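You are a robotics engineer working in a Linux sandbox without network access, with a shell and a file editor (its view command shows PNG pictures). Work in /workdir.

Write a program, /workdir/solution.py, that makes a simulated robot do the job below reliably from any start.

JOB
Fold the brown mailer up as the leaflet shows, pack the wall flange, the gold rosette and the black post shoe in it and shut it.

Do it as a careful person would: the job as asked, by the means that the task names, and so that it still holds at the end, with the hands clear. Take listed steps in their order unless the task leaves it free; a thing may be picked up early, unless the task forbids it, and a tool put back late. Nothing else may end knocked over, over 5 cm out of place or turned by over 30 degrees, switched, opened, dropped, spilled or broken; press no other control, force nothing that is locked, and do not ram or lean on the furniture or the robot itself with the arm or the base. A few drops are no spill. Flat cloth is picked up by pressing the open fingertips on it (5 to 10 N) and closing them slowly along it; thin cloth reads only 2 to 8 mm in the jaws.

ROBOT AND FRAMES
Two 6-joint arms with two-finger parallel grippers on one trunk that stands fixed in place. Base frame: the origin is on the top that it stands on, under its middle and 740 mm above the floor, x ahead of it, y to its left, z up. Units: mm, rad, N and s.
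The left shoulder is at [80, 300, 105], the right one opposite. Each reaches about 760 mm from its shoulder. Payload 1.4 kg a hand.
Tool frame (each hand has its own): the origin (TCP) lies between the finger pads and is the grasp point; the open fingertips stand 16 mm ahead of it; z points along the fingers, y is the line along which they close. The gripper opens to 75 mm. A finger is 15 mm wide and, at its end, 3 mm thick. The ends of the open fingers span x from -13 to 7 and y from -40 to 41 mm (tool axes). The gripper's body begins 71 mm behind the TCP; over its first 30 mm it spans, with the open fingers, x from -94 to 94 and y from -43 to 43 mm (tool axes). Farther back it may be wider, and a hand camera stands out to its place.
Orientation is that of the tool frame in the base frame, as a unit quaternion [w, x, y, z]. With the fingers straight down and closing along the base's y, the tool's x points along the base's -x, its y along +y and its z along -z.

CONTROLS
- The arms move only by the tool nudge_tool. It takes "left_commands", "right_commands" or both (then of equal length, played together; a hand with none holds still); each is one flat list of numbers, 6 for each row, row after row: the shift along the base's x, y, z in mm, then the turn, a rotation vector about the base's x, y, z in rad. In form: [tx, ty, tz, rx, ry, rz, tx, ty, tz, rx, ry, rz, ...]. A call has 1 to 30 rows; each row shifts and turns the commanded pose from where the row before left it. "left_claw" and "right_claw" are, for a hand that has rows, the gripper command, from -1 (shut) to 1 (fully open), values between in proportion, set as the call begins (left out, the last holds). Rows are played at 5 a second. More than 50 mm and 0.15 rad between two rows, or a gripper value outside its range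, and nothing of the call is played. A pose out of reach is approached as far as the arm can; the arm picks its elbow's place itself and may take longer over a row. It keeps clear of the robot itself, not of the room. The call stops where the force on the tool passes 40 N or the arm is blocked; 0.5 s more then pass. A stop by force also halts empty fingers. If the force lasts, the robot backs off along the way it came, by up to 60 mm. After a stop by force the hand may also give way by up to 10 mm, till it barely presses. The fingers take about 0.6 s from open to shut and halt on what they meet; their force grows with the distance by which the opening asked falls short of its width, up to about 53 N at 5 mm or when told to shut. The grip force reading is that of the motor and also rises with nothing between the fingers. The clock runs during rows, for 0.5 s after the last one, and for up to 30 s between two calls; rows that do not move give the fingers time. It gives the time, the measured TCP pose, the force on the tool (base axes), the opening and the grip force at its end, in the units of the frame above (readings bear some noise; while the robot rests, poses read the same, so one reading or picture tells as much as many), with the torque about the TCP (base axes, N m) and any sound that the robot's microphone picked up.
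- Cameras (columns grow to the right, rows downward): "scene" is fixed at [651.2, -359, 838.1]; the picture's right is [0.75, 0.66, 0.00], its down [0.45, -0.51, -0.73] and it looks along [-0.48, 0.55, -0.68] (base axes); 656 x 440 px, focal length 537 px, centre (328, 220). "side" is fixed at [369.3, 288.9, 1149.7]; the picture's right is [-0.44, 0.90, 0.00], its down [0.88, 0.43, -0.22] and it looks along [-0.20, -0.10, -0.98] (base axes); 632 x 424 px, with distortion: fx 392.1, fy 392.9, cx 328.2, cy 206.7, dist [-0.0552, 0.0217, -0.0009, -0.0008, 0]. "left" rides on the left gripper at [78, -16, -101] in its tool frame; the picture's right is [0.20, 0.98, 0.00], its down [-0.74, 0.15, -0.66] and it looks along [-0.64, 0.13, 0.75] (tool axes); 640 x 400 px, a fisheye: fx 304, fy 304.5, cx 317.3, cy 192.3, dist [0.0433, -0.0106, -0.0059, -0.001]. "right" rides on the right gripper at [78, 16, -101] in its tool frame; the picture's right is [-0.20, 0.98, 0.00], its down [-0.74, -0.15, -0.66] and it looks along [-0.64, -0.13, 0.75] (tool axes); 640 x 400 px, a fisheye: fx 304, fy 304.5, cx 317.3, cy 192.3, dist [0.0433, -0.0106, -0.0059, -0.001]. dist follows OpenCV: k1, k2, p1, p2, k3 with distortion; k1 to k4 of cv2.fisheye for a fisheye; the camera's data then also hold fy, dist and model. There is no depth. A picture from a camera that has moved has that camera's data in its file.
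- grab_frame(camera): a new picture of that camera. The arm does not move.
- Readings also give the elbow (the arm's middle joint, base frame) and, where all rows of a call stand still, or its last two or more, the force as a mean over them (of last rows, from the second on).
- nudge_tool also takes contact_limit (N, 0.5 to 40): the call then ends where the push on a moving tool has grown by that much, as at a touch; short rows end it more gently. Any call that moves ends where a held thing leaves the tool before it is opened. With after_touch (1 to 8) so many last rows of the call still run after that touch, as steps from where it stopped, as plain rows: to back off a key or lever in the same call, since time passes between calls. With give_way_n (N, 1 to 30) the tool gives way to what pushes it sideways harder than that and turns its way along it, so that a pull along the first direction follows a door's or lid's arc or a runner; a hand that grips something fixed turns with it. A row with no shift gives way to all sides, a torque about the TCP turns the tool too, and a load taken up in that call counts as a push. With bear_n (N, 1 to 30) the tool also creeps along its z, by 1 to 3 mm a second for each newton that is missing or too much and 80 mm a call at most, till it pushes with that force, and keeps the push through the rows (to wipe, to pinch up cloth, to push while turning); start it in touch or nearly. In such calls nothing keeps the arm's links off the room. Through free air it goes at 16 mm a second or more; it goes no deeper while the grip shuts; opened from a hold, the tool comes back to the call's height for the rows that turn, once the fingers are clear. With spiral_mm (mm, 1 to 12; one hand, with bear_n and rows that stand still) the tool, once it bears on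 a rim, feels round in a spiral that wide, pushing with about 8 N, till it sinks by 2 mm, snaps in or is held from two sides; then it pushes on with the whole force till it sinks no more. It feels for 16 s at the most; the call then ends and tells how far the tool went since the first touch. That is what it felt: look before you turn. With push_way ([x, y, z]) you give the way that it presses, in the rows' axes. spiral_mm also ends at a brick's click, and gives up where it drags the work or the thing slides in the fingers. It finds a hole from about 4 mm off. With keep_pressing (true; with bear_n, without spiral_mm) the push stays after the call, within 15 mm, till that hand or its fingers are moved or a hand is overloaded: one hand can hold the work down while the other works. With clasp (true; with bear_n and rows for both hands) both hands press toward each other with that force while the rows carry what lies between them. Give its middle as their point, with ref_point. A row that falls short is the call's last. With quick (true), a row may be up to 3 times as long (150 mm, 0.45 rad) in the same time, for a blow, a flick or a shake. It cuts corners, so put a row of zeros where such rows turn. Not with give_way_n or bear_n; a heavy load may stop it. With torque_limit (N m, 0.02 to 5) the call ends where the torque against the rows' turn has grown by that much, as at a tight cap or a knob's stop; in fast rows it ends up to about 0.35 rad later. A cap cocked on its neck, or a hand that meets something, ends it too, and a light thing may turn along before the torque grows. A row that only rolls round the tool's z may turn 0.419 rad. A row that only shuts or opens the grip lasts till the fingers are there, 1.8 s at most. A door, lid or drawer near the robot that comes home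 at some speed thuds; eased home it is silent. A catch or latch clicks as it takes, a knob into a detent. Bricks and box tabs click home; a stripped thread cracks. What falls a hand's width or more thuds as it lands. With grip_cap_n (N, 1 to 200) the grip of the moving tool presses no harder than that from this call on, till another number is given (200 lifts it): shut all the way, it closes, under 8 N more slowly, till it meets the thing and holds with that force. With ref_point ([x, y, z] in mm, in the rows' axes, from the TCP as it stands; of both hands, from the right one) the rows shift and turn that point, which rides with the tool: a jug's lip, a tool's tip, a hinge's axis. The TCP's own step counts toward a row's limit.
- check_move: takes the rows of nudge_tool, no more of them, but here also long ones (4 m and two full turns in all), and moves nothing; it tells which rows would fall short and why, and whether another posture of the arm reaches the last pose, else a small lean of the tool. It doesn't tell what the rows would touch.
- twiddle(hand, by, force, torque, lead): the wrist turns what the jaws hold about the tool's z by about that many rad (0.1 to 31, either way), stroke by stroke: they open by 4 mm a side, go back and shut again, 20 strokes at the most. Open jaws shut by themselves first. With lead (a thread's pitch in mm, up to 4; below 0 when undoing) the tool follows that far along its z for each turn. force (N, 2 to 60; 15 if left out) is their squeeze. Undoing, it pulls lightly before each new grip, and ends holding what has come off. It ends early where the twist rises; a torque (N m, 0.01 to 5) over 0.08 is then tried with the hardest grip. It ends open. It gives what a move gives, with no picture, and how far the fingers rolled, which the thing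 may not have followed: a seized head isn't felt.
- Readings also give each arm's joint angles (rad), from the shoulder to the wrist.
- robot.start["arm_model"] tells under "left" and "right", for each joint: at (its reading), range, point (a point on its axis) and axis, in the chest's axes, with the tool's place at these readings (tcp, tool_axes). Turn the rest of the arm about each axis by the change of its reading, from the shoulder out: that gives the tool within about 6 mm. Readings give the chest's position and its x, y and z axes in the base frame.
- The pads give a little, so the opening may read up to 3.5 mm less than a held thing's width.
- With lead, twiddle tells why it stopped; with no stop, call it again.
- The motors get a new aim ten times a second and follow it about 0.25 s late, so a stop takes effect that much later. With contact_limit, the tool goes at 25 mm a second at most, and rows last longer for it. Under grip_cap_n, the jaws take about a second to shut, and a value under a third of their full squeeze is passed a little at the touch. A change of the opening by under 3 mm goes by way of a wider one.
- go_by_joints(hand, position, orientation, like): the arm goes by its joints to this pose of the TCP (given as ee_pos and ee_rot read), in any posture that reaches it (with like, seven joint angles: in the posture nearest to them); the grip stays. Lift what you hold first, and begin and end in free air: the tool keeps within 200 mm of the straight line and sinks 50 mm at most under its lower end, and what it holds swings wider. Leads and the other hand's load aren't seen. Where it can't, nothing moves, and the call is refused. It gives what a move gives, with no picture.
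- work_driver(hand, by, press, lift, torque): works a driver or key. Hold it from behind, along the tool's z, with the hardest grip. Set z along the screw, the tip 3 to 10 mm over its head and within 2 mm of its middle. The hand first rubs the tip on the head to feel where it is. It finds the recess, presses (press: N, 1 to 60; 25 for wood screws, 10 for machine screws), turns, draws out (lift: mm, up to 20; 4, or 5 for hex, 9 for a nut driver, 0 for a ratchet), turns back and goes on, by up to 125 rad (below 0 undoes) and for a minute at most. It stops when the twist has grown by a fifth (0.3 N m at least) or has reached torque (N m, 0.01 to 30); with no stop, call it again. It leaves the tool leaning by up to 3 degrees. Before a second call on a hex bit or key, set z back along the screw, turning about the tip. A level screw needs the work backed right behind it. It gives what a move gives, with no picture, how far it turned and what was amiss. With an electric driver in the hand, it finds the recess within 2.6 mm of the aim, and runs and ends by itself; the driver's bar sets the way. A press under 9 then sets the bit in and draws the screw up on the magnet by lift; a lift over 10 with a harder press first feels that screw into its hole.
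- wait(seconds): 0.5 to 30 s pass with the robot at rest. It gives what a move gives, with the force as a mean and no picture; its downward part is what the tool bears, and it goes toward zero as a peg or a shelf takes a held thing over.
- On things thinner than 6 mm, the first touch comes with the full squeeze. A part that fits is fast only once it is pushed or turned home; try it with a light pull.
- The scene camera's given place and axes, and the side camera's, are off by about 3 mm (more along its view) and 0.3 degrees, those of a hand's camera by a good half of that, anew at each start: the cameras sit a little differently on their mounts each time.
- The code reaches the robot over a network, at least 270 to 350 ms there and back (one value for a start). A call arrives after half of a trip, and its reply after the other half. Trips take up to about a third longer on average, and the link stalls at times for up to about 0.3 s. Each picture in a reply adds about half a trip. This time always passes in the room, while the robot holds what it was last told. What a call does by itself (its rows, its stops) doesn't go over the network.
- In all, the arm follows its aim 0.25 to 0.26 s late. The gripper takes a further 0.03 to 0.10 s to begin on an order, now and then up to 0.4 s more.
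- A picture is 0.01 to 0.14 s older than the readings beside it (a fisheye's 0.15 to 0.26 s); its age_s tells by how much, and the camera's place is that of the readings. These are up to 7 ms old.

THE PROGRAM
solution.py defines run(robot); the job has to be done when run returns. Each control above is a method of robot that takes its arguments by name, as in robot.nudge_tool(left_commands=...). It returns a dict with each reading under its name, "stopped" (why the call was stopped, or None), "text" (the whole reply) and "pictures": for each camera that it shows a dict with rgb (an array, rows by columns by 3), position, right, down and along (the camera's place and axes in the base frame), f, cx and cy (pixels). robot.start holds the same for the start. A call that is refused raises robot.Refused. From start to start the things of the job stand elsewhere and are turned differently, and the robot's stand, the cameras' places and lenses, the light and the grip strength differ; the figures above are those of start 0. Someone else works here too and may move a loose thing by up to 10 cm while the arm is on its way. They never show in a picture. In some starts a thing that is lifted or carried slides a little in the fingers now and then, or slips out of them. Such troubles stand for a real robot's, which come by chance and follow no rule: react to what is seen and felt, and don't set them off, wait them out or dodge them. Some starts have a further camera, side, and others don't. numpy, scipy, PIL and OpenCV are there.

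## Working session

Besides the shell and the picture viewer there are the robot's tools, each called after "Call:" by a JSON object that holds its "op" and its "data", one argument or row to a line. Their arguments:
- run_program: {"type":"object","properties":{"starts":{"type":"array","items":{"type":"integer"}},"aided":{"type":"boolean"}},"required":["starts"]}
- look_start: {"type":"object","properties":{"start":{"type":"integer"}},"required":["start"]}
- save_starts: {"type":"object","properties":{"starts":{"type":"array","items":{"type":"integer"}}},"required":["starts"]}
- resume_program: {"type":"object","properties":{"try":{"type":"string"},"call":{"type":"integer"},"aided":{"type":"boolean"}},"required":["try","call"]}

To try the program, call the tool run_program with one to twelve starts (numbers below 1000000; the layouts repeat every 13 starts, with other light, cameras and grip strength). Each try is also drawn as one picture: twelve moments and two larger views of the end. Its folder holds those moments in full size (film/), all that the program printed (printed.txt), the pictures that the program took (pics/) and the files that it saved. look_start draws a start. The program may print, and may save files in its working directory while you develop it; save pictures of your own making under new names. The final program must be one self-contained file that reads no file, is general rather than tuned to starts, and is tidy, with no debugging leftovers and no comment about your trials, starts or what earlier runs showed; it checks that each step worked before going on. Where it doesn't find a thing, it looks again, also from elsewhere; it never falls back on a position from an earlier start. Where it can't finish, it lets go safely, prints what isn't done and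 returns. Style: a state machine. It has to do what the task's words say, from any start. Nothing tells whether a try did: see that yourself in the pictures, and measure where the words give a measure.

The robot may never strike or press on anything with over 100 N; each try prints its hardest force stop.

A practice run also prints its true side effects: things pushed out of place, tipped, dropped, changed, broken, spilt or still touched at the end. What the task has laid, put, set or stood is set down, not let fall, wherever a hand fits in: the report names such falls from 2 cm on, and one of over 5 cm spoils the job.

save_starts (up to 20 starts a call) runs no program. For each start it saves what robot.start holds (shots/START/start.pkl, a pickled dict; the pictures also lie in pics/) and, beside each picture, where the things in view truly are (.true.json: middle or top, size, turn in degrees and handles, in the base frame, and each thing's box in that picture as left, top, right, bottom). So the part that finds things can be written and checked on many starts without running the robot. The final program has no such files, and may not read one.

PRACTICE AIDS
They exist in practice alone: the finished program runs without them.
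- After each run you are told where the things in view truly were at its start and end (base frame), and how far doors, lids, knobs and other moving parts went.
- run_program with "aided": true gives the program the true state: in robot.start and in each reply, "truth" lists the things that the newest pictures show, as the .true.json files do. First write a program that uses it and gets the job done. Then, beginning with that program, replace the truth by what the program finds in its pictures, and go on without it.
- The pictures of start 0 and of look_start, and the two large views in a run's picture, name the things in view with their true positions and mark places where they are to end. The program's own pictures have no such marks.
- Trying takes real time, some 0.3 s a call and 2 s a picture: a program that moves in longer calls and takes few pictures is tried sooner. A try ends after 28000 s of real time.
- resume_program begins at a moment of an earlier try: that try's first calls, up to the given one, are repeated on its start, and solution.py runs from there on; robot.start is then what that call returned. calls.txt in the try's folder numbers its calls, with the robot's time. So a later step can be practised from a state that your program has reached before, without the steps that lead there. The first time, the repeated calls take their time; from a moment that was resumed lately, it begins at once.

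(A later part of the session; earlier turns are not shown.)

```bash
cd /workdir; sed -n 1,340p src/m6_ops.py
```

```text
# ------------------------------------------------------------------------------- folding steps

LID_STATION = (130, 0, -90)         # where the back wall is best raised
MAIN_STATION = (225, 0, -90)        # and where both hands reach all of the mailer
UPRIGHT = 93.0      # where a long wall stops, with its ears on the base
FLAP_LENGTH = {"front": 70.5, "back ear": 52.0, "front ear": 52.0, "inner": 69.0}
FLAP_SPOTS = {"front": (-78, -45, 45, 78), "back ear": (0,), "inner": (0,)}     # along the hinge


def kind(name):
    return name if isinstance(name, str) else name[0]


def backed(pose, distance):
    """The hand drawn back along its fingers."""
    return pose @ shift((0, 0, -distance))


def raised(pose, height):
    return shift(height * EZ) @ pose


def flap_angle(angles, name):
    """The slope of a flap that lies on the table; an inner wall hangs on three creases."""
    if kind(name) == "inner":
        return sum(angles[part, name[1]] for part in ("outer", "top", "inner"))
    return angles[name]


def approach(job, way, opening):
    """Take the hand to where a stroke begins and look at the mailer once more from there."""
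    job.busy[way.hand] = way
    job.body.travel(way.hand, job.world.pose @ way.poses[0], opening)
    job.confirm(way.hand)
    poses = job.world.pose @ way.poses
    if not job.body.can_reach(way.hand, [Push(pose, -press * EZ) for pose, press in zip(poses, way.how.get("press", [0] * 30))]):
        raise Setback("the stroke is out of reach")
    return poses


def prise_step(world, name):
    """One fingertip presses on the crease, the other nips the flap's edge, and the hand rolls over."""
    panel, span = PANELS[name], FLAP_LENGTH[kind(name)] * cos(flap_angle(world.angles, name))
    opening = min(75.0, span + 10)
    inset = max(opening - span - 5, 1)
    ways = []
    for hand, spot, side, tilt, roll in itertools.product(HANDS, FLAP_SPOTS[kind(name)], (1, -1), (0, 15, 30), (46, 40, 34)):
        pivot = panel.hinge + spot * panel.axis - inset * panel.out + CARD / 2 * EZ
        level = hand_at(pivot + opening / 2 * panel.out, EZ, side * panel.axis, tilt)
        keys = [(raised(level, 45), opening, world.angles)]
        keys += [(turn(panel.axis, a, pivot) @ level, opening, world.having({name: world.angles[name] + a})) for a in (0, roll)]
        ways.append(stroke(hand, keys, (name, panel.parent, "base"), (46 - roll) / 2 + tilt / 8, press=(0, 25, 25),
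                           name=name, level=level, pivot=pivot, opening=opening, span=span, roll=roll))
    return Step(f"prise up the {kind(name)}", prise, [ways], [world.having({name: a}) for a in (20, 50)],
                -12 * (flap_angle(world.angles, name) > 12))


def prise(job, way):
    name, level, pivot, opening, span = (way.how[key] for key in ("name", "level", "pivot", "opening", "span"))
    approach(job, way, opening)
    body, arm, box, panel, hand = job.body, job.body.arms[way.hand], job.world.pose, PANELS[name], way.hand
    inward = -np.sign(level[:3, 1] @ panel.out)
    force = -25 * EZ - 2 * box[:3, :3] @ panel.out
    down = turn(panel.axis, -2.2, pivot) @ level
    down = raised(down, body.touch_down(hand, box @ down))
    body.move(hand, Push(box @ down, force, 0.45 * inward * opening * EY), step=12)
    down = shift((span / 2 - 2 - (down[:3, 3] - panel.hinge) @ panel.out) * panel.out) @ down
    body.move(hand, *[Push(box @ down, force, 0.45 * inward * span * EY)] * 4, opening=span - 4, grip_cap_n=25)
    body.grip({hand: 0}, 16)
    if arm.opening < span - 12:
        body.move(hand, box @ down, box @ raised(down, 30), opening=opening)
        raise Setback("the fingertip missed the flap's edge")
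    pivot = down[:3, 3] - span / 2 * panel.out
    rolled = [box @ turn(panel.axis, a, pivot) @ down for a in np.linspace(6, way.how["roll"] + 2, 8)]
    body.play({hand: [body.aim_for(hand, Push(pose, share * force, inward * span / 2 * EY))
                      for pose, share in zip(rolled, np.linspace(1, 0.55, 8))]})
    body.wait(4)
    body.move(hand, *[Push(rolled[-1], -12 * EZ, inward * span / 2 * EY)] * 2, rolled[-1], opening=span + 10, grip_cap_n=60)
    body.move(hand, backed(rolled[-1], 15), raised(backed(rolled[-1], 30), 25))
    job.world.angles[name] = set_after(job.world.angles[name] + way.how["roll"])


def hold_on(name, point, heading, side):
    """The hand on the flat blank with a point of a panel between its pads and its wrist off along heading."""
    panel = PANELS[name]
    up = cos(heading) * panel.out + sin(heading) * panel.axis
    return hand_at(panel.hinge + point[0] * panel.out + point[1] * panel.axis, up, side * np.cross(up, EZ))


def clasping(hand, name, hold, states, opening=24.0, approach=45.0, touched=(), penalty=0.0, **how):
    """A stroke in which the hand takes a panel between its pads and leads it through these hinge angles."""
    poses = [unfold(angles)[name] @ hold for angles in states]
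    keys = [(backed(poses[0], approach), opening, states[0]), (poses[0], opening, states[0])]
    keys += [(pose, 3.0, angles) for pose, angles in zip(poses[1:], states[1:])]
    return stroke(hand, keys, (name, *touched), penalty, name=name, hold=hold, opening=opening, approach=approach, **how)


def flap_holds(name, overlap):
    """Ways to hold a flap that stands up from the table, with how far the hand is tilted."""
    depth = FLAP_LENGTH[kind(name)] - overlap
    return [(hold_on(name, (depth, spot), 0, side) @ turn(EY, -tilt), tilt)
            for spot in FLAP_SPOTS[kind(name)] for side in (1, -1) for tilt in (0, 15, 30)]


def crease_step(world, name, rest):
    """Take a raised flap between the pads and bend it so far that it springs back to rest, or part of that way."""
    panel, length, slope = PANELS[name], FLAP_LENGTH[kind(name)], world.angles[name]
    ways = []
    for (askew, penalty), part in itertools.product(((0, 0), (14, 0), (26, 0), (36, 3), (45, 10)), (False, True)):
        first, last = slope + askew, 108 if part else held_for(rest)
        overlap = min(26, (length * sin(slope) - 6) / sin(first))
        if not 42 < first < 100 or overlap < 8 or (part and slope > 52):
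            continue
        opening = overlap * np.tan(np.radians(askew)) + 19
        edge = [length * (cos(a) * panel.out + sin(a) * EZ) for a in (slope, first)]
        inward = cos(first) * EZ - sin(first) * panel.out
        offset = shift(edge[0] - edge[1] + (opening / 2 - 9) * inward)
        states = [world.having({name: a}) for a in (first, (first + last) / 2, last)]
        for hand, (hold, tilt) in itertools.product(HANDS, flap_holds(name, overlap)):
            poses = [unfold(angles)[name] @ hold for angles in states]
            keys = [(backed(offset @ poses[0], 40), opening, world.angles), (offset @ poses[0], opening, world.angles)]
            keys += [(pose, CARD, angles) for pose, angles in zip(poses, states)]
            ways.append(stroke(hand, keys, (name,), penalty + 7 * part + tilt / 8, name=name, hold=hold,
                               opening=opening, first=first, last=last))
    return Step(f"fold the {kind(name)}", crease, [ways], [world.having({name: a}) for a in (slope, 60, 100, 140)], 2)


def crease(job, way):
    body, world, hand = job.body, job.world, way.hand
    name, hold, last = way.how["name"], way.how["hold"], way.how["last"]
    astride, goal = approach(job, way, way.how["opening"])[1:3]
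    body.move(hand, astride, step=20)
    body.grip({hand: 0}, 15)
    body.move(hand, *blend(astride, goal, 4), opening=0, grip_cap_n=60)
    check_pads(job, hand, CARD)
    world.angles[name] = way.how["first"]
    lead(job, hand, name, hold, {name: last}, press=8 if name == "front" else 3.5)
    body.wait(5)
    lead(job, hand, name, hold, {name: set_after(last)})
    let_go(job, hand)


def pinch(job, hand, thickness, force=60):
    """Close the pads, lightly at first."""
    job.body.grip({hand: 0}, 15)
    job.body.squeeze(hand, force)
    check_pads(job, hand, thickness)


def check_pads(job, hand, thickness):
    if abs(job.body.arms[hand].opening + 0.7 - thickness) > 1.0 + thickness / 6:
        let_go(job, hand, 25 + thickness)
        raise Setback("the card is not between the pads")


def lead(job, hand, name, hold, goal, press=0.0, **options):
    """Lead the held panel to other hinge angles."""
    world = job.world
    steps = int(max(abs(goal[k] - world.angles[k]) for k in goal) // 8) + 1
    states = [world.having({k: world.angles[k] + (a - world.angles[k]) * (i + 1) / steps for k, a in goal.items()})
              for i in range(steps)]
    job.body.move(hand, *[Push(world.pose @ unfold(a)[name] @ hold, -press * EZ) for a in states], **options)
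    world.angles.update(goal)


def let_go(job, hand, opening=26.0, distance=45.0):
    body = job.body
    body.grip({hand: opening})
    pose = body.arms[hand].pose
    body.move(hand, backed(pose, distance / 2), backed(pose, distance))


# ------------------------------------------------------------------------ holding and sliding

def is_locked(angles, s):
    return angles["outer", s] > 80 and angles["top", s] + angles["inner", s] > 170


def wall_holds(world, s, **how):
    """Ways to take a finished side wall, three layers thick, from above."""
    ways = []
    for hand, y, camera, tilt in itertools.product(HANDS, (-15, 10), (-EY, EY), (0, 20, 35, 50)):
        pose = hand_at(vec(s * 95, y, 44), EZ, camera, tilt * -camera[1])
        keys = [(backed(pose, 45), 36, world.angles), (pose, 36, world.angles)]
        touched = [(part, s) for part in ("outer", "top", "inner", "front ear", "back ear")]
        ways.append(stroke(hand, keys, touched, tilt / 20, opening=36.0, thickness=10.0, **how))
    return ways


def sliding_holds(world):
    """Ways to take hold of something that stands up from the mailer, to slide it by.

    A flap is held a little farther folded than it stands, since any bending back takes set out of its crease."""
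    angles, ways = world.angles, []
    for s in (1, -1):
        if is_locked(angles, s):
            ways += wall_holds(world, s)
    if ways:
        return ways
    for name in ["front"] + [("back ear", s) for s in (1, -1) if angles["back"] < 8]:
        if 55 < angles[name] < 105:
            ways += [clasping(hand, name, hold, [world.having({name: angles[name] + 4})], penalty=tilt / 8, thickness=CARD)
                     for hand in HANDS for hold, tilt in flap_holds(name, 26)]
    return ways


def take_hold(job, way):
    """Close the pads on an upright wall; returns the hand's pose in the mailer's axes."""
    body, world, hand = job.body, job.world, way.hand
    hold = approach(job, way, way.how["opening"])[-1]
    body.move(hand, hold, step=20)
    pinch(job, hand, way.how["thickness"], 40)
    pose = body.arms[hand].pose
    world.place[:2] += ((pose - hold)[:3, 3] @ hold[:3, 1]) * hold[:2, 1]
    return way.poses[-1]


def slide(job, way, path):
    """Slide the mailer through the places of a path."""
    job.body.park(OTHER[way.hand])
    hold = take_hold(job, way)
    path = path.copy()
    path[:, 2] = np.unwrap(path[:, 2], period=360)
    path[1:-1] = (path[:-2] + 2 * path[1:-1] + path[2:]) / 4
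    job.body.move(way.hand, *[Push(on_table(place) @ hold, -0.5 * EZ) for place in path[1:]], step=18)
    job.world.place = (path[-1] + (0, 0, wrap(path[-1, 2]) - path[-1, 2]))
    let_go(job, way.hand, way.how["opening"])


def pressing_ways(world, s):
    """Ways to pin the blank to the table with the open fingertips, on the flap of one side."""
    spots = [(("outer", s), 140)] + [(("inner", s), x) for x in (185, 215)]
    ways = []
    for hand, (name, x), heading, tilt in itertools.product(HANDS, spots, range(0, 360, 45), (0, 25)):
        if unfold(world.angles)[name][2, 2] > cos(4):
            pose = hand_at(vec(s * x, 0, CARD), EZ, vec(cos(heading), sin(heading), 0), tilt)
            keys = [(raised(pose, 60), 50, world.angles), (pose, 50, world.angles)]
            ways.append(stroke(hand, keys, [(part, s) for part in ("outer", "top", "inner")], tilt / 8, press=(0, 18)))
    return ways


def press_down(job, way):
    pose = approach(job, way, 50)[1]
    job.body.move(way.hand, Push(raised(pose, job.body.touch_down(way.hand, pose)), -18 * EZ), step=15)


def lift_off(job, way):
    pose = job.body.arms[way.hand].pose
    job.body.move(way.hand, pose, raised(pose, 15), raised(pose, 60), step=20)


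# --------------------------------------------------------------------------- ears and back wall

def front_ear_step(world, s, rest):
    """Take a front ear from above and swing it in, all the way or, where the wrist runs out, part of it."""
    name, ways = ("front ear", s), []
    first = world.angles[name]
    for hand, side, tilt, last in itertools.product(HANDS, (1, -1), (0, 8, 15, 30), (80, 100, held_for(rest))):
        part = last < 120
        if not (part and first > 25):
            hold = hold_on(name, (34, s * 10), s * (90 - tilt), side)
            states = [world.having({name: a}) for a in np.linspace(first, last, 5)]
            ways.append(clasping(hand, name, hold, states, penalty=5 * part + 2 * (last < 90), last=last, thickness=CARD))
    sweep = [world.having({name: a}) for a in (first, 45, 90)]
    return Step("fold in a front ear", fold_front_ear, [ways, pressing_ways(world, -s)], sweep, 2 * (first > 25))


def clasp(job, way):
    """Close the pads on a panel as it stands; returns the hold in the panel's axes."""
    job.body.move(way.hand, approach(job, way, way.how["opening"])[1], step=20)
    pinch(job, way.hand, CARD)
    return way.how["hold"]


def fold_front_ear(job, way, holder):
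    name, last = way.how["name"], way.how["last"]
    press_down(job, holder)
    hold = clasp(job, way)
    lead(job, way.hand, name, hold, {name: last})
    job.body.wait(5)
    lead(job, way.hand, name, hold, {name: set_after(last)})
    let_go(job, way.hand)
    lift_off(job, holder)


def back_wall_ways(world, sides, swings, spots, press):
    """Take a folded back ear from above. The hand swings the wall up by it until it leans clear of the lid;
    from there, pressing the ear down levers the wall upright while the ear turns between the pads.

    A spot on the ear is given by how far it is out from the wall and up from the wall's crease."""
    ways, first = [], world.angles["back"]
    for hand, s, side, lean, swing, (out, up) in itertools.product(HANDS, sides, (1, -1), (38, 44, 52), swings, spots):
        name, middle = ("back ear", s), min(first + swing, UPRIGHT)

        def key(back, leaning):
            angles = world.having({name: 90, "back": back})
            return unfold(angles)[name] @ backed(hold_on(name, (out, s * (29.5 - up)), s * (leaning - back), side), -10), CARD, angles

        keys = [key(back, lean - middle + back) for back in np.linspace(first, middle, 3)]
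        keys += [key(back, lean) for back in np.linspace(middle, UPRIGHT, 3)[1:]]
        keys[:1] = [(backed(keys[0][0], away), 24, keys[0][2]) for away in (50, 0)]
        if out * sin(middle) - up * cos(middle) > 13:
            ways.append(stroke(hand, keys, (name,), (UPRIGHT - middle) / 10, press=[0, 0, 8, 8, press, press], name=name,
                               hold=inverse(unfold(keys[-1][2])[name]) @ keys[-1][0], opening=24.0, lean=lean, swing=swing, up=up))
    return ways


def back_wall_step(world):
    sweep = [world.having({"back": a}) for a in (8, 30, 92)]
    return Step("raise the back wall", raise_back_wall, [back_wall_ways(world, (1, -1), (50, 60, 70), ((42, 24), (41, 35), (38, 46)), 14)], sweep)


def swing_back_wall(job, way):
    body, hand = job.body, way.hand
    clasp(job, way)
    poses = job.world.pose @ way.poses
    legs = [[Push(pose, -press * EZ) for pose in blend(a, b, 3)] for a, b, press in zip(poses[1:], poses[2:], way.how["press"][2:])]
    body.move(hand, *legs[0], *legs[1])
    body.grip({hand: 0}, 16)
    body.move(hand, *legs[2], *legs[3], legs[3][-1], step=15)
    job.world.angles.update({way.how["name"]: 90, "back": UPRIGHT})


def raise_back_wall(job, way):
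    """The mailer would tip over backwards if the wall were left much lower than this leaves it."""
    swing_back_wall(job, way)
    job.body.wait(7)
    job.body.squeeze(way.hand)
    lead(job, way.hand, way.how["name"], way.how["hold"], {"back": 47}, press=2)
    let_go(job, way.hand)


# ---------------------------------------------------------------------------------- side walls

def side_hand(s, x, z, lean, tilt, opening):
    """The hand across a side wall with its inner fingertip at x, z; it leans out and tilts to the front."""
    up, across = vec(s * sin(lean), 0, cos(lean)), vec(s * cos(lean), 0, -sin(lean))
    return hand_at(vec(s * x, np.interp(x, (160, 220), (16, 38)), z) + opening / 2 * across, up, -EY, tilt)
```

```bash
cd /workdir; sed -n 340,660p src/m6_ops.py
```

```text
    return hand_at(vec(s * x, np.interp(x, (160, 220), (16, 38)), z) + opening / 2 * across, up, -EY, tilt)


def roll_in_step(world, s):
    """Scoop the flap up with shut fingers, open them across it and fold the inner wall down between them;
    then squeeze its tabs over the base and press them into their slots with the palm."""
    upright, tilt = world.having({"back": 87}), 40
    scoop = world.angles["outer", s] < 25
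    ways = []
    for hand, low, high, early in itertools.product(HANDS, (45, 30), (45, 35, 25), (0, 15, 30) if scoop else (0,)):
        # (x, z, lean, tilt, opening) of the hand; (outer wall, inner wall's slope) that go with it
        course = [((268, 50, low, early, 0), (0, 20)), ((252, 6, low, early, 0), (0, 20)),
                  ((233, 7, low, early, 0), (0, 20)), ((222, 42, low, early, 0), (4, 42)),
                  ((199, 78, (low + high) / 2, (early + tilt) / 2, 0), (17, 62)), ((162, 99, high, tilt, 0), (40, 86)),
                  ((118, 108, high, tilt, 68), (66, 108))]
        if not scoop:
            course = [((x, z, high, tilt, 75), (55, 160)) for x, z in ((140, 135), (118, 100))]
        course += [((82, 98, high, tilt, 68), (89, 128)), ((52, 72, 26, tilt, 62), (89, 185)),
                   ((58, 40, 17, tilt, 50), (89, 222)), ((73, 28, 8, tilt, 30), (89, 245)), ((90, 27, 0, tilt, 9), (90, 270))]
        keys = [(side_hand(s, *at), at[4], {**upright, ("outer", s): outer, ("top", s): (slope - outer) / 2, ("inner", s): (slope - outer) / 2})
                for at, (outer, slope) in course]
        keys.append((backed(keys[-1][0], 70), 30, keys[-1][2]))
        touched = [(part, s) for part in ("outer", "top", "inner", "front ear", "back ear")]
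        ways.append(stroke(hand, keys, touched, (90 - low - high) / 6, s=s, openings=[key[1] for key in keys]))
    holds = wall_holds(world, -s) if is_locked(world.angles, -s) else back_wall_ways(world, (-s,), (90,), ((36, 50), (33, 55)), 8)
    return Step("roll in a side wall", roll_in, [ways, holds], [{**upright, ("outer", s): a} for a in (15, 45)])


def roll_in(job, way, holder):
    """The long walls must stand within a few degrees of upright: else their ears hold the wall's top up."""
    body, world, hand, s, openings = job.body, job.world, way.hand, way.how["s"], way.how["openings"]
    if "name" in holder.how:
        lead(job, holder.hand, holder.how["name"], clasp(job, holder), {"back": 88.5}, press=6)
    else:
        hold_down(job, holder)
    poses = approach(job, way, openings[0])
    legs = zip(openings[1:], [blend(a, b, 4) for a, b in zip(poses, poses[1:-1])])
    for opening, alike in itertools.groupby(legs, key=lambda leg: leg[0]):
        body.move(hand, *[pose for _, leg in alike for pose in leg], opening=opening * (opening > 10), step=20, grip_cap_n=60)
    astride, clicks = poses[-2], body.clicks
    for _ in range(4):
        if body.arms[hand].opening > 10.5:
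            body.grip({hand: body.arms[hand].opening + 4})
            body.grip({hand: 0})
    pressing = body.aim_for(hand, Push(raised(astride, -9), -27 * EZ, (13, 0, -87)))
    for _ in range(4):
        if body.clicks < clicks + 2:
            body.move(hand, *[raised(astride, -2)] * 3, opening=15)
            body.grip({hand: 0}, 12)
            body.play({hand: [pressing] * 5}, step=10)
            body.grip({hand: 14})
    body.move(hand, raised(astride, -9), astride, poses[-1], opening=30)
    if body.clicks == clicks and "name" in holder.how:
        lead(job, holder.hand, holder.how["name"], holder.how["hold"], {"back": 47}, press=2)
    release(job, holder)
    if body.clicks == clicks:
        world.angles.update({("outer", s): 52.0, ("top", s): 40.0, ("inner", s): 70.0})
        raise Setback("the tabs did not click home")
    world.angles.update({(part, s): 90.0 for part in ("outer", "top", "inner")}, back=86.0)


def hold_down(job, holder):
    job.body.move(holder.hand, Push(job.world.pose @ take_hold(job, holder), -10 * EZ))


def release(job, holder):
    """Take the load off a holding hand before it lets go."""
    job.body.move(holder.hand, job.body.arms[holder.hand].pose)
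    let_go(job, holder.hand, holder.how["opening"])


def folding_steps(world):
    """The steps that may come next in making the tray."""
    angles, steps = world.angles, []
    flaps = [name for name in ("front", ("back ear", 1), ("back ear", -1)) if angles[name] < 85 and angles["back"] < 20]
    for name in flaps:
        onward = dict(outcome=world.having({name: 88.0}), station=LID_STATION)
        if angles[name] < 42:
            steps.append(replace(prise_step(world, name), **onward))
        if angles[name] > 12:
            steps.append(replace(crease_step(world, name, 93 if name == "front" else 91), **onward))
    if "front" in flaps and sliding_holds(world):
        steps = [step for step in steps if step.outcome["front"] > 80]
    if not steps and angles["back"] < 30:
        steps.append(back_wall_step(world))
    steps = steps or ([front_ear_step(world, s, 90) for s in (1, -1) if angles["front ear", s] < 80]
                      + [prise_step(world, ("inner", s)) for s in (1, -1) if flap_angle(angles, ("inner", s)) < 12
                         and angles["front ear", -s] >= 80])
    return steps or [roll_in_step(world, s) for s in (1, -1) if not is_locked(angles, s)]


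# ------------------------------------------------------------------------------------- packing

@dataclass
class Part:
    width: float
    height: float
    berth: tuple        # where it goes in the mailer, if it is not there yet


PARTS = {"wall flange": Part(54, 17, (43, 21)), "gold rosette": Part(50, 17, (-44, 22)), "black post shoe": Part(48, 16, (0, -15))}


def round_part(heading, tilt):
    """The hand round a part that stands on the origin."""
    return hand_at(vec(0, 0, 2.5 + 7.5 * sin(abs(tilt))), EZ, vec(cos(heading), sin(heading), 0), tilt)


def pick_ways(world, name, tilt):
    """Ways to take a part from where it lies; their poses are given in the base frame."""
    ways = []
    for hand, heading in itertools.product(HANDS, range(0, 360, 15)):
        pose = shift(world.parts[name]) @ round_part(heading, tilt)
        centres, radii = hand_spheres(hand, 75)
        centres = carry(pose, centres)
        gaps = [cylinder_gap(centres, at, PARTS[other].width / 2, at[2] + PARTS[other].height) - radii
                for other, at in world.parts.items() if other != name]
        gap = min(np.min(gaps, initial=AMPLE), card_gap(world.angles, carry(inverse(world.pose), centres), radii))
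        ways.append(Stroke(hand, np.array([raised(pose, 55), pose]), min(AMPLE, 8 + gap), dict(part=name)))
    return ways


def pack_step(planner, name):
    """Beside a side wall the hand leans inwards to fit, and the part comes down on its inner edge first."""
    world, part, ways = planner.world, PARTS[name], []
    x, y = part.berth
    leaning = shift((x, y, CARD)) @ turn(EY, -15 * np.sign(x), (-np.sign(x) * part.width / 2, 0, 0))
    for tilt in 29 + 0.62 * y + np.arange(-9, 4, 3):
        picks = pick_ways(world, name, tilt)
        hands = [hand for hand in HANDS if planner.rate([[pick for pick in picks if pick.hand == hand]], np.zeros((1, 3)))[0][0] > 5]
        for hand, skew in itertools.product(hands, (-8, 0, 8)):
            pose = leaning @ round_part(skew - 90, tilt)
            keys = [(raised(pose, height), part.width + 6, world.angles) for height in (85, 40, 0)]
            ways.append(stroke(hand, keys, ("base",), part=name, tilt=tilt))
    return Step(f"pack the {name}", pack, [ways], [world.angles])


def pack(job, way):
    body, world, hand, name = job.body, job.world, way.hand, way.how["part"]
    arm, width = body.arms[hand], PARTS[name].width
    picks = [pick for pick in pick_ways(world, name, way.how["tilt"]) if pick.hand == hand]
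    over, around = body.planner.rate([picks], np.zeros((1, 3)))[1][0][0].poses
    job.busy[hand] = way
    body.travel(hand, over, 75)
    job.confirm(hand)
    body.move(hand, raised(around, 20), around, around, step=20)
    body.grip({hand: 0}, 30)
    if abs(arm.opening + 1 - width) > 5:
        body.move(hand, around, around, over, opening=75)
        raise Setback(f"the {name} is not between the pads")
    arm.loaded = True
    body.move(hand, raised(around, 10), over, step=20)
    body.wait(1)
    poses = approach(job, way, None)
    body.move(hand, poses[1], raised(poses[2], 8), step=25)
    body.move(hand, poses[2], raised(poses[2], -3), step=6)
    arm.loaded = False
    body.grip({hand: width + 6})
    job.peek(hand)
    body.move(hand, raised(poses[2], 10), poses[1], poses[0], step=25)


# ------------------------------------------------------------------------------------ shutting

def lid_slope(angles):
    return 180 - angles["back"] - angles["lid"]


def sloping(angles, slope):
    return {**angles, "lid": 180 - angles["back"] - slope}


def lid_flap_step(world, name, last):
    """Take the tuck flap or a wing of the upright lid by its edge and break its crease."""
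    if name == "tuck":
        holds = [((32, s * 56), s * heading) for s in (1, -1) for heading in (70, 80, 90)]
    else:
        holds = [((38, name[1] * 3), -name[1] * heading) for heading in (25, 40, 55)]
    ways = []
    states = [world.having({name: a}) for a in np.linspace(world.angles[name], last, 5)]
    for hand, (spot, heading), side, lid in itertools.product(HANDS, holds, (1, -1), (0, -8)):
        course = states[:1] + [{**angles, "lid": angles["lid"] + lid} for angles in states[1:]]
        ways.append(clasping(hand, name, hold_on(name, spot, heading, side), course, penalty=-lid / 2,
                             last=last, heading=heading, lid=course[-1]["lid"]))
    return Step(f"fold the {kind(name)}", fold_lid_flap, [ways], states)


def fold_lid_flap(job, way):
    name, last, lid = way.how["name"], way.how["last"], job.world.angles["lid"]
    hold = clasp(job, way)
    lead(job, way.hand, name, hold, {name: last, "lid": way.how["lid"]}, press=7)
    job.peek(way.hand)
    job.body.wait(4)
    lead(job, way.hand, name, hold, {name: set_after(last), "lid": lid}, press=3)
    let_go(job, way.hand)


def cupping(angles, name, spot, reach, opening, side, tilt, skew=0.0, gap=0.0):
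    """The open hand round the outside of a crease: one fingertip on the flap, reach from the crease and at spot
    along it, the other a gap away from the flap's parent, skew farther along."""
    panel, poses, angle = PANELS[name], unfold(angles), angles[name]
    behind = np.sqrt((opening - 2) ** 2 - skew ** 2 - (reach * sin(angle) + gap) ** 2) - reach * cos(angle)
    root = panel.hinge + spot * panel.axis - CARD / 2 * EZ
    flap = carry(poses[name], np.array([root + reach * panel.out]))[0]
    parent = carry(poses[panel.parent], np.array([root + skew * panel.axis - behind * panel.out - gap * EZ]))[0]
    up = np.cross(flap - parent, poses[name][:3, :3] @ panel.axis)
    camera = np.cross(up, flap - parent)
    return hand_at((flap + parent) / 2, up / norm(up), side * camera / norm(camera), tilt) @ shift((-7.5 * np.sign(tilt), 0, 0))


def wings_step(world):
    """Each hand holds a wing in with one fingertip and brings the lid down with the other. Once the wings are
    between the walls, the hands roll up and take the lid so low that it cannot spring back far enough to free them."""
    roles, first = [], lid_slope(world.angles)
    # the lid's slope, and where the front fingertip is: as on a wing at this angle, this far out and along
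    course = [(slope, 96, 41, depth) for slope, depth in zip(np.linspace(first, 42, 4), np.linspace(12, 6, 4))]
    course += [(32, 72, 32, 6), (20, 58, 28, 6), (36, 58, 28, 6), (54, 58, 28, 6)]
    states = [sloping(world.having({("wing", s): 90 for s in (1, -1)}), slope) for slope, *_ in course]
    for hand, s in ((RIGHT, 1), (LEFT, -1)):
        name, ways = ("wing", s), []
        for tilt, (skew, opening) in itertools.product((30, 40, 50, 60), ((0, 49), (15, 52), (25, 55))):
            poses = [cupping({**angles, name: wing}, name, -s * depth, reach, opening, -s, tilt, -s * skew)
                     for angles, (_, wing, reach, depth) in zip(states, course)]
            first, last = (unfold(angles)["lid"][:3, :3] for angles in (states[0], states[-1]))
            keys = [(shift(first @ vec(s * out, 0, -back)) @ poses[0], opening, world.angles) for out, back in ((70, 12), (35, 10))]
            keys += [(shift(first @ vec(0, 0, -3)) @ poses[0], opening, states[0])]
            keys += [(pose, opening, angles) for pose, angles in zip(poses[1:], states[1:])]
            keys += [(shift(last @ vec(s * out, 0, -15)) @ poses[-1], opening, states[-1]) for out in (10, 70)]
            ways.append(stroke(hand, keys, (name, "lid"), name=name, tilt=tilt, skew=skew, opening=opening))
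        roles.append(ways)
    return Step("bring the wings in", bring_wings_in, roles, states)


def bring_wings_in(job, *ways):
    body = job.body
    for way in ways:
        approach(job, way, way.how["opening"])
    poses = {way.hand: job.world.pose @ way.poses for way in ways}
    body.move_both({hand: path[1:2] for hand, path in poses.items()})
    body.move_both({hand: [path[2]] * 4 + list(path[3:8]) for hand, path in poses.items()}, step=8)
    body.wait(5)
    job.peek(LEFT)
    body.move_both({hand: path[8:] for hand, path in poses.items()}, step=15)
    job.world.angles.update(sloping(job.world.angles, 52))


def pinning_ways(world):
    """Ways to pin the mailer to the table with the shut fingertips on a side wall's top."""
    ways = []
    for (hand, s), lean, tilt in itertools.product(((RIGHT, 1), (LEFT, -1)), (30, 40), (0, 15)):
        pose = shift((0, -36, 0)) @ side_hand(s, 94, 75.5 + 7.5 * sin(tilt), lean, tilt, 0)
        keys = [(shift((s * out, 0, up)) @ pose, 0, world.angles) for out, up in ((35, 45), (0, 0))]
        ways.append(stroke(hand, keys, [(part, s) for part in ("outer", "top", "inner", "wing", "front ear")],
                           tilt / 5 + lean / 10, press=(0, 16), s=s, lean=lean, tilt=tilt))
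    return ways


def tuck_step(world):
    """The open hand cups the lid's front edge, folds the flap under and lowers its tip behind the front wall.
    Then the hand moves forward, and its rear finger presses the lid home."""
    first, tuck = lid_slope(world.angles), world.angles["tuck"]
    # the lid's slope, the flap's angle, the front fingertip's reach and the rear one's gap
    course = [(first, tuck, 49, 8), (min(first, 58), 80, 49, 10), (min(first, 56), 108, 49, 9), (41, 107, 48, 2),
              (32, 105, 45, 0), (25, 102, 38, 0)]
    states = [{**sloping(world.angles, slope), "tuck": angle} for slope, angle, *_ in course]
    ways = []
    for (hand, s), spot, lean in itertools.product(((RIGHT, 1), (LEFT, -1)), (0, 15, 30), (35, 42, 50)):
        poses = [cupping(angles, "tuck", s * spot, reach, 74, s, lean, gap=gap) for angles, (*_, reach, gap) in zip(states, course)]
        keys = [(raised(poses[0], height), 74, states[0]) for height in (45, 12)] + list(zip(poses[1:], [74] * 5, states[1:]))
        for slope, y in ((22, 192), (10, 205), (0, 205)):
            angles = {**sloping(world.angles, slope), "tuck": 85}
            rear = carry(unfold(angles)["lid"], vec(s * spot, y, 0)[None])[0]
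            keys.append((hand_at(rear - 37 * EY, EZ, s * EX, lean) @ shift((-7.5, 0, 0)), 74, angles))
        ways.append(stroke(hand, keys, ("tuck", "lid"), spot / 10, spot=spot, lean=lean))
    return Step("tuck the flap in", tuck_in, [ways, pinning_ways(world)], states)


def tuck_in(job, way, holder):
    body, hand = job.body, way.hand
    beside, wall = approach(job, holder, 0)
    wall = raised(wall, body.touch_down(holder.hand, wall))
    body.move(holder.hand, Push(wall, -16 * EZ - 2 * holder.how["s"] * job.world.pose[:3, 0]), step=15)
    poses = approach(job, way, 74)
    body.move(hand, poses[1])
    body.insist({hand: poses[2:7]})
    entered = (poses[6] - body.arms[hand].pose)[:3, 3] @ job.world.pose[:3, 1] < 6
    if entered:
        body.move(hand, *[Push(pose, -force * EZ, (7.5, 37 * SIGN[hand], 0)) for pose, force in zip(poses[7:], (5, 5, 9))], step=8)
        body.wait(8)
        job.peek(hand)
    last = poses[-1] if entered else poses[6]
    body.move(hand, raised(last, 15), raised(last, 70), step=15)
    body.move(holder.hand, wall, raised(wall, 8), beside, step=20)
    if not entered:
        raise Setback("the flap did not get behind the front wall")
    job.world.angles.update(sloping(job.world.angles, 0), tuck=83.0)


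def shut_step(world):
    """Press the lid down with the shut fingertips."""
    states = [sloping(world.angles, slope) for slope in (lid_slope(world.angles), 0)]
    ways = []
    for (hand, s), heading, tilt in itertools.product(((RIGHT, 1), (LEFT, -1)), range(0, 360, 45), (0, 15, 30)):
        poses = [hand_at(carry(unfold(angles)["lid"], vec(0, 215, 0)[None])[0] + 7.5 * sin(tilt) * EZ, EZ,
                         vec(cos(heading), sin(heading), 0), tilt) for angles in states]
        keys = [(backed(poses[0], 35), 0, states[0])] + list(zip(poses, (0, 0), states))
        ways.append(stroke(hand, keys, ("tuck", "lid"), tilt / 10, press=(0, 5, 12), heading=heading, tilt=tilt))
    return Step("press the lid shut", shut, [ways], states)


def shut(job, way):
    body, hand = job.body, way.hand
    poses = approach(job, way, 0)
    body.move(hand, poses[1], Push(poses[2], -12 * EZ), step=10)
    job.peek(hand)
    body.wait(6)
    body.move(hand, poses[2], poses[1], poses[0], step=15)
    job.world.angles.update(sloping(job.world.angles, 0))
```

```bash
cd /workdir; cat dev/h.py dev/load.py dev/cam.py; cat solution.py; cat lg.sh last.sh mont.py crop.py; ls dev
```

```text
"""dev harness: truth-based looks, logging"""
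import sys,os,pickle,glob,time,traceback
sys.path.insert(0,'/workdir/dev')
from load import load
load(globals())
np.set_printoptions(precision=1,suppress=True,linewidth=200)
LOG=open('log.txt','w')
def log(*a): print(*a,file=LOG,flush=True)
NAMES={'front wall':'front','back wall':'back','lid':'lid','tuck flap':'tuck'}
for w,s in (('left',-1),('right',1)):
    for a,b in (('front ear','front ear'),('back ear','back ear'),('outer wall','outer'),('wall top','top'),('inner wall','inner'),('lid wing','wing')): NAMES[w+' '+a]=(b,s)
def short(n): return n if isinstance(n,str) else ('R' if n[1]>0 else 'L')+{'front ear':'Fe','back ear':'Be','outer':'o','top':'t','inner':'i','wing':'w'}[n[0]]
def fmt(a,seen=None): return ' '.join(f"{short(n)}={v:.0f}{'' if seen is None or n in seen else '?'}" for n,v in a.items() if abs(v)>1)
class Spy:
    def __init__(s,r): s.r=r; s.n=0; s.start=dict(r.start); s.Refused=r.Refused; s.shots=[]; s.tag=''; s.last=r.start
    def __getattr__(s,n):
        def f(**k):
            r=getattr(s.r,n)(**k); s.n+=1; s.text=r['text']
            if 'left_ee_pos' in r: s.last=r
            if n=='nudge_tool':
                ex={a:str(b)[:200] for a,b in r.items() if b and('out of reach' in a or a=='stopped' or 'sound' in a or 'heard' in a)}
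                c=s.job.body.clicks; s.job.body.read(r); s.job.body.clicks=c; log(s.n,*[s.job.tips(h) for h in HANDS if h+'_commands' in k],ex or '')
            if n=='grab_frame':
                c=k['camera']; p=r['pictures'][c]
                pickle.dump(dict(cam=c,tag=s.tag,pic=p,truth=r.get('truth'),read={a:b for a,b in s.last.items() if a not in('pictures','truth','text')}),open(f'p{s.n:03d}.pkl','wb'))
                cv2.imwrite(f's{s.n:03d}_{c}_{s.tag}.png',p['rgb'][:,:,::-1])
            return r
        return f
class Dev:
    def __init__(s,robot):
        s.robot=Spy(robot); s.robot.job=s; s.world=World(); s.truth={}; s.busy={}
        s.start=int(os.getcwd().split('start')[-1].split('_')[0]); resumed='arm_model' not in robot.start
        if 'left_ee_pos' not in s.robot.start: s.robot.start=s.robot.wait(seconds=.5)
        s.body=Body(s.robot,s.world); s.planner=s.body.planner
        for h,x in pickle.load(open(f'/workdir/dev/cal{s.start}.pkl','rb')).items(): s.body.arms[h].offsets=x
        s.note(robot.start.get('truth') or []); s.world.free_x=(-190,700)
        for f in glob.glob(f'/workdir/shots/{s.start}/pics/*.true.json'):
            import json
            for t in json.load(open(f))['things']:
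                if t['name']=='leaflet' and t['centre'][0]>0: s.world.free_x=(-400,436)
                if t['name'] in PARTS and t['name'] not in s.world.parts: s.world.parts[t['name']]=vec(*t['centre'][:2],15)
                if t['name']=='gold rosette': s.world.board=on_table([*t['centre'][:2],t['yaw']])
    def tips(s,h):
        a=s.body.arms[h]; B=np.eye(4) if s.world.place is None else s.world.pose; P=inverse(B)@a.pose; t=carry(P,np.array([[0,a.opening/2,0],[0,-a.opening/2,0]]))
        f=lambda v,d=0:','.join(f'{x:.{d}f}' for x in v)
        return f"{h[0].upper()} ({f(t[0,:2])},{t[0,2]:.1f})({f(t[1,:2])},{t[1,2]:.1f}) up({f(-P[:3,2],2)}) F({f(B[:3,:3].T@a.force)}) w{a.opening:.1f} g{s.body.reply.get(h+'_grip_force',0):.0f}"
    def note(s,T):
        seen=set()
        for t in T:
            s.truth[t['name']]=t; n=NAMES.get(t['name'].replace('brown mailer ',''))
            if n: s.world.angles[n]=t['now']; seen.add(n)
            if n and kind(n)=='back ear' and s.truth.get('brown mailer',{}).get('tilt',0)<2 and 'back' not in seen and s.world.place is not None:
                a=n[1]*-1*np.array(t['axis'])@s.world.pose[:3,:3]; s.world.angles['back']=np.degrees(np.arctan2(a[2],a[1])); seen.add('back')
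            if n in('tuck',('wing',1),('wing',-1)) and 'lid' not in seen and s.world.place is not None and n!='tuck':
                a=n[1]*-1*np.array(t['axis'])@s.world.pose[:3,:3]; s.world.angles['lid']=np.degrees(np.arctan2(a[2],a[1]))%360-s.world.angles['back']; seen.add('lid')
            if t['name'] in PARTS: s.world.parts[t['name']]=vec(*t['centre'][:2],t['foot_top_z'][0])
            if t['name']=='brown mailer': s.world.place=vec(*t['centre'][:2],t['yaw']); seen.add('base')
        return seen
    def look(s,tag='',cams=('side','scene'),keep=False):
        s.robot.tag=tag; seen=set(); old=(None if s.world.place is None else s.world.place.copy(),dict(s.world.angles))
        for c in cams: seen|=s.note(s.robot.grab_frame(camera=c)['truth'])
        A={n:v for n,v in s.world.angles.items() if not(is_locked(s.world.angles,1) and is_locked(s.world.angles,-1)) or kind(n) in('front','back','lid','tuck','wing')}
        log('   STATE',s.robot.n,tag,s.world.place,'tilt',s.truth['brown mailer']['tilt'],'' if 'base' in seen else 'OLD',fmt(A,seen))
        if keep: s.world.place=old[0]; s.world.angles.update(old[1])
    def peek(s,h): s.look('p',s.peeks or (h,),keep=True)
    peeks=None
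    def confirm(s,h): s.look('c',(h,))
    def choose(s,roles,tag=''):
        t=time.time(); sc,ch=s.planner.rate(roles,s.world.place[None])
        if ch[0] is None: raise Setback(('no way',tag,[max(w.merit for w in r) for r in roles]))
        log('   WAY',tag,sc.round(1),desc(ch[0]),f'{time.time()-t:.1f}s')
        return ch[0]
    def parts(s): log('   PARTS',[(n[:6],carry(inverse(s.world.pose),p[None])[0].round(),s.truth[n]['tilt']) for n,p in s.world.parts.items() if n in s.truth])
    def err(s,h,pose):
        e=s.body.arms[h].pose; log('   err',h,s.world.pose[:3,:3].T@(e[:3,3]-pose[:3,3]),s.world.pose[:3,:3].T@np.degrees(rotvec(e[:3,:3]@pose[:3,:3].T)))
def guarded(f):
    def run(robot):
        j=Dev(robot)
        try: f(j)
        except Exception as e:
            log('STOP',repr(e),[(os.path.basename(x.filename),x.lineno) for x in traceback.extract_tb(e.__traceback__)]); j.look('stop')
    return run

def desc(ch): return ' | '.join(f'{w.hand} m{w.merit:.0f} '+' '.join(short(v) if k=='name' else f'{k}={v:.0f}' for k,v in w.how.items() if k=='name' or np.isscalar(v) and k not in('opening','approach','thickness','span','part'))+f' {w.poses[1][:3,3].round()}' for w in ch)
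def arrange(j,make):
    w,p=j.world,j.planner
    for n in range(5):
        t=time.time(); v,st,ch,legs=p.choose(make(w),n<3)
        if st is None: raise Setback('no way')
        if not legs: break
        log('   MOVE',st.name,'to',legs[-1][1][-1],round(v,1),f'{time.time()-t:.0f}s')
        for way,path in legs:
            log('   leg',way.hand,way.how.get('name'),len(path),path[0],path[-1]); attempt(j,lambda j,way:slide(j,way,path),way); j.look('moved',(way.hand,'side'))
            d=w.place-path[-1]
            if norm(vec(d[0],d[1],2*wrap(d[2])))>25: break
    for h in HANDS:
        if h!=ch[-1].hand: j.body.park(h)
    log('   WAY',st.name,round(v,1),desc(ch),f'{time.time()-t:.0f}s'); return st,ch
def attempt(j,f,*a):
    j.busy={}
    try: f(j,*a)
    except Setback as e:
        log('   SETBACK',e,j.robot.text[:170] if 'reach' in str(e) else ''); w=list(j.busy.values())[-1]; j.planner.shunned.append((w.hand,j.world.pose@w.poses[-1])); j.bad=getattr(j,'bad',0)+1
        if j.bad>4: raise GiveUp('setbacks')
        for h in list(j.busy)[::-1]:
            j.body.grip({h:max(30,j.body.arms[h].opening+10)}); j.body.play({h:[j.body.arms[h].aim+j.body.aim_for(h,backed(j.body.arms[h].pose,45))-j.body.arms[h].q]})
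def advance(j,make,until=None,n=30):
    names=[]
    for k in range(n):
        S=make(j.world)
        if not S or S[0].name==until: break
        names.append(str(sorted(x.name for x in S))+str(len(S)))
        if names[-5:].count(names[-1])>4 or abs(j.truth["brown mailer"]["tilt"])>8: raise GiveUp("no progress")
        st,ch=arrange(j,make); attempt(j,st.run,*ch); j.look('f',[x.hand for x in ch]+['side','scene'])
def goto(j,target):
    w,p=j.world,j.planner; target=vec(*target)
    for k in range(2):
        d=w.place-target; d[2]=wrap(d[2])
        if np.abs(d*(1,1,2)).max()<10: return
        F=Floor(p,sliding_holds(w)); D=F.grid-target; D[...,2]=wrap(D[...,2]); D=norm(D*(1,.6,2)); c=np.unravel_index((D+.05*F.effort).argmin(),F.effort.shape)
        if D[c]>25: raise GiveUp(('no path',F.grid[c]))
        legs=F.legs(c) or [(j.choose([sliding_holds(w)])[0],w.place[None].copy())]
        legs[-1]=(legs[-1][0],np.vstack([legs[-1][1],target]))
        for way,path in legs:
            log('   leg',way.hand,way.how.get('name'),len(path),path[0],path[-1]); attempt(j,lambda j,way:slide(j,way,path),way); j.look('moved',(way.hand,'side'))
def do(j,step):
    ch=j.choose(step.roles,step.name)
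    for h in HANDS:
        if h not in [c.hand for c in ch]: j.body.park(h)
    attempt(j,step.run,*ch); j.look('f',[x.hand for x in ch]+['side','scene'])

def tray(w):
    w.angles.update({'front':87,'back':84}); w.angles.update({(p,s):90 for p in ('outer','top','inner','front ear','back ear') for s in (1,-1)})
import glob
def source(pat='m*.py'): return ''.join(open(f).read() for f in sorted(glob.glob('/workdir/src/'+pat)))
def load(g,pat='m*.py'):
    for f in sorted(glob.glob('/workdir/src/'+pat)): exec(compile(open(f).read(),f,'exec'),g)
import numpy as np, cv2
def camR(p): return np.array([p['right'],p['down'],p['along']],float)
def lens(p,c):
    """camera-frame points -> pixels"""
    c=np.asarray(c,float); x,y,z=c[...,0],c[...,1],c[...,2]
    fy=p.get('fy',p['f']); d=p.get('dist')
    if p.get('model')=='fisheye':
        r=np.hypot(x,y)+1e-9; t=np.arctan2(r,z); t2=t*t
        k=t*(1+t2*(d[0]+t2*(d[1]+t2*(d[2]+t2*d[3]))))/r
        k=np.where(t>1.35,1e3,k)
        u,v=x*k,y*k
    else:
        z=np.where(z<1,1e-3,z); u,v=x/z,y/z
        if d is not None:
            r2=np.minimum(u*u+v*v,2.0); k=1+r2*(d[0]+r2*(d[1]+r2*d[4]))
            u,v=u*k+2*d[2]*u*v+d[3]*(r2+2*u*u),v*k+d[2]*(r2+2*v*v)+2*d[3]*u*v
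    return np.stack([p['f']*u+p['cx'],fy*v+p['cy']],-1)
def project(p,X): return lens(p,(np.asarray(X,float)-p['position'])@camR(p).T)
def ray(p,uv):
    uv=np.asarray(uv,float); fy=p.get('fy',p['f']); d=p.get('dist')
    a=np.stack([(uv[...,0]-p['cx'])/p['f'],(uv[...,1]-p['cy'])/fy],-1)
    if p.get('model')=='fisheye':
        r=np.linalg.norm(a,axis=-1)+1e-12; t=r.copy()
        for _ in range(12):
            t2=t*t; t=r/(1+t2*(d[0]+t2*(d[1]+t2*(d[2]+t2*d[3]))))
        c=np.concatenate([a*(np.sin(t)/r)[...,None],np.cos(t)[...,None]],-1)
    else:
        c=np.concatenate([a,np.ones_like(a[...,:1])],-1)
        if d is not None:
            for _ in range(8):
                e=lens(p,c*1000)-uv; c[...,0]-=e[...,0]/p['f']; c[...,1]-=e[...,1]/fy
        c/=np.linalg.norm(c,axis=-1,keepdims=True)
    return c@camR(p)
def onplane(p,uv,z):
    r=ray(p,uv); return p['position']+r*((z-p['position'][2])/r[...,2:3])
def ortho(p,o,ex,ey,xs,ys):
    X=np.asarray(o,float)+xs[None,:,None]*np.asarray(ex,float)+ys[:,None,None]*np.asarray(ey,float)
    uv=project(p,X).astype(np.float32)
    return cv2.remap(p['rgb'],uv[...,0],uv[...,1],cv2.INTER_CUBIC)
import sys; sys.path.insert(0,'/workdir/dev')
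from h import *
@guarded
def run(j):
    j.look('a',('side','scene')); j.peeks=('side','scene')
    w=j.world; tray(w)
    do(j,lid_flap_step(w,'tuck',98))
    for s in (1,-1): do(j,lid_flap_step(w,('wing',s),95))
    do(j,wings_step(w))
    j.body.wait(2); j.look('w',('left','right','side','scene'))
    if w.angles['lid']<31: return
    do(j,tuck_step(w))
    j.body.park(LEFT);j.body.park(RIGHT); j.body.wait(10)
    j.look('parked')
W=${W:-170} /workdir/last.sh | sed -E 's/ [A-Za-z]+=[-0-9]+\?//g; s/ up\(([^)]*)\)/ u(\1)/; s/0\.([0-9][0-9])/.\1/g'; date
#!/bin/bash
# usage: last.sh [cols scale glob]
d=$(ls -d /workdir/runs/* | tail -1); echo $d
sed -E "s, R\[[^]]*\] F\[[^]]*\] w75 $,," $d/log.txt > /tmp/l.txt; cut -c1-${W:-260} /tmp/l.txt | sed -e 's/the force on the tool changed by as much.*/touch/' | grep -E "${G:-.}"
[ -n "$1" ] && python3 /workdir/mont.py /workdir/v/a.png $1 $2 $d/s${3:-??_*}.png
import sys,cv2,numpy as np
def mont(files,out,cols=3,scale=1.0):
    ims=[cv2.imread(f) for f in files]
    ims=[i for i in ims if i is not None]
    h=max(i.shape[0] for i in ims); w=max(i.shape[1] for i in ims)
    rows=(len(ims)+cols-1)//cols
    M=np.zeros((rows*h,cols*w,3),np.uint8)
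    for k,i in enumerate(ims):
        M[(k//cols)*h:(k//cols)*h+i.shape[0],(k%cols)*w:(k%cols)*w+i.shape[1]]=i
    if scale!=1: M=cv2.resize(M,None,fx=scale,fy=scale,interpolation=cv2.INTER_AREA if scale<1 else cv2.INTER_CUBIC)
    cv2.imwrite(out,M)
if __name__=='__main__':
    mont(sys.argv[4:],sys.argv[1],int(sys.argv[2]),float(sys.argv[3]))
import cv2,glob,sys,numpy as np
# crop.py run x0 y0 w h scale cols n...
run,x,y,w,h,sc,cols=sys.argv[1],*map(int,sys.argv[2:6]),float(sys.argv[6]),int(sys.argv[7])
d=glob.glob(f'/workdir/runs/{run}_*')[0]
ims=[cv2.resize(cv2.imread(glob.glob(f'{d}/s{int(n):03d}_*')[0])[y:y+h,x:x+w],None,fx=sc,fy=sc,interpolation=cv2.INTER_CUBIC if sc>1 else cv2.INTER_AREA) for n in sys.argv[8:]]
H,W=max(i.shape[0] for i in ims),max(i.shape[1] for i in ims)
ims=[np.pad(i,((0,H-i.shape[0]),(0,W-i.shape[1]),(0,0))) for i in ims]
ims+=[ims[0]*0]*(-len(ims)%cols)
cv2.imwrite('/workdir/v/a.png',np.vstack([np.hstack(ims[i:i+cols]) for i in range(0,len(ims),cols)]))
__pycache__
bd.py
cal1.pkl
cal12.pkl
cam.py
e24.py
fm.py
g1.py
g2.py
g3.py
g4.py
guard.npy
guard.py
guardS.pkl
h.py
k0.py
kin.py
lib0.py
lib1.py
lib2.py
load.py
log.txt
m6_old1.py
m6_old2.py
seq.py
shape.py
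t1.py
t10.py
t11.py
t12.py
t13.py
t14.py
t15.py
t16.py
t17.py
t18.py
t2.py
t20.py
t21.py
t22.py
t23.py
t24.py
t25.py
t26.py
t27.py
t3.py
t4.py
t5.py
t6.py
t7.py
t8.py
t9.py
tab.py
v1.py
```

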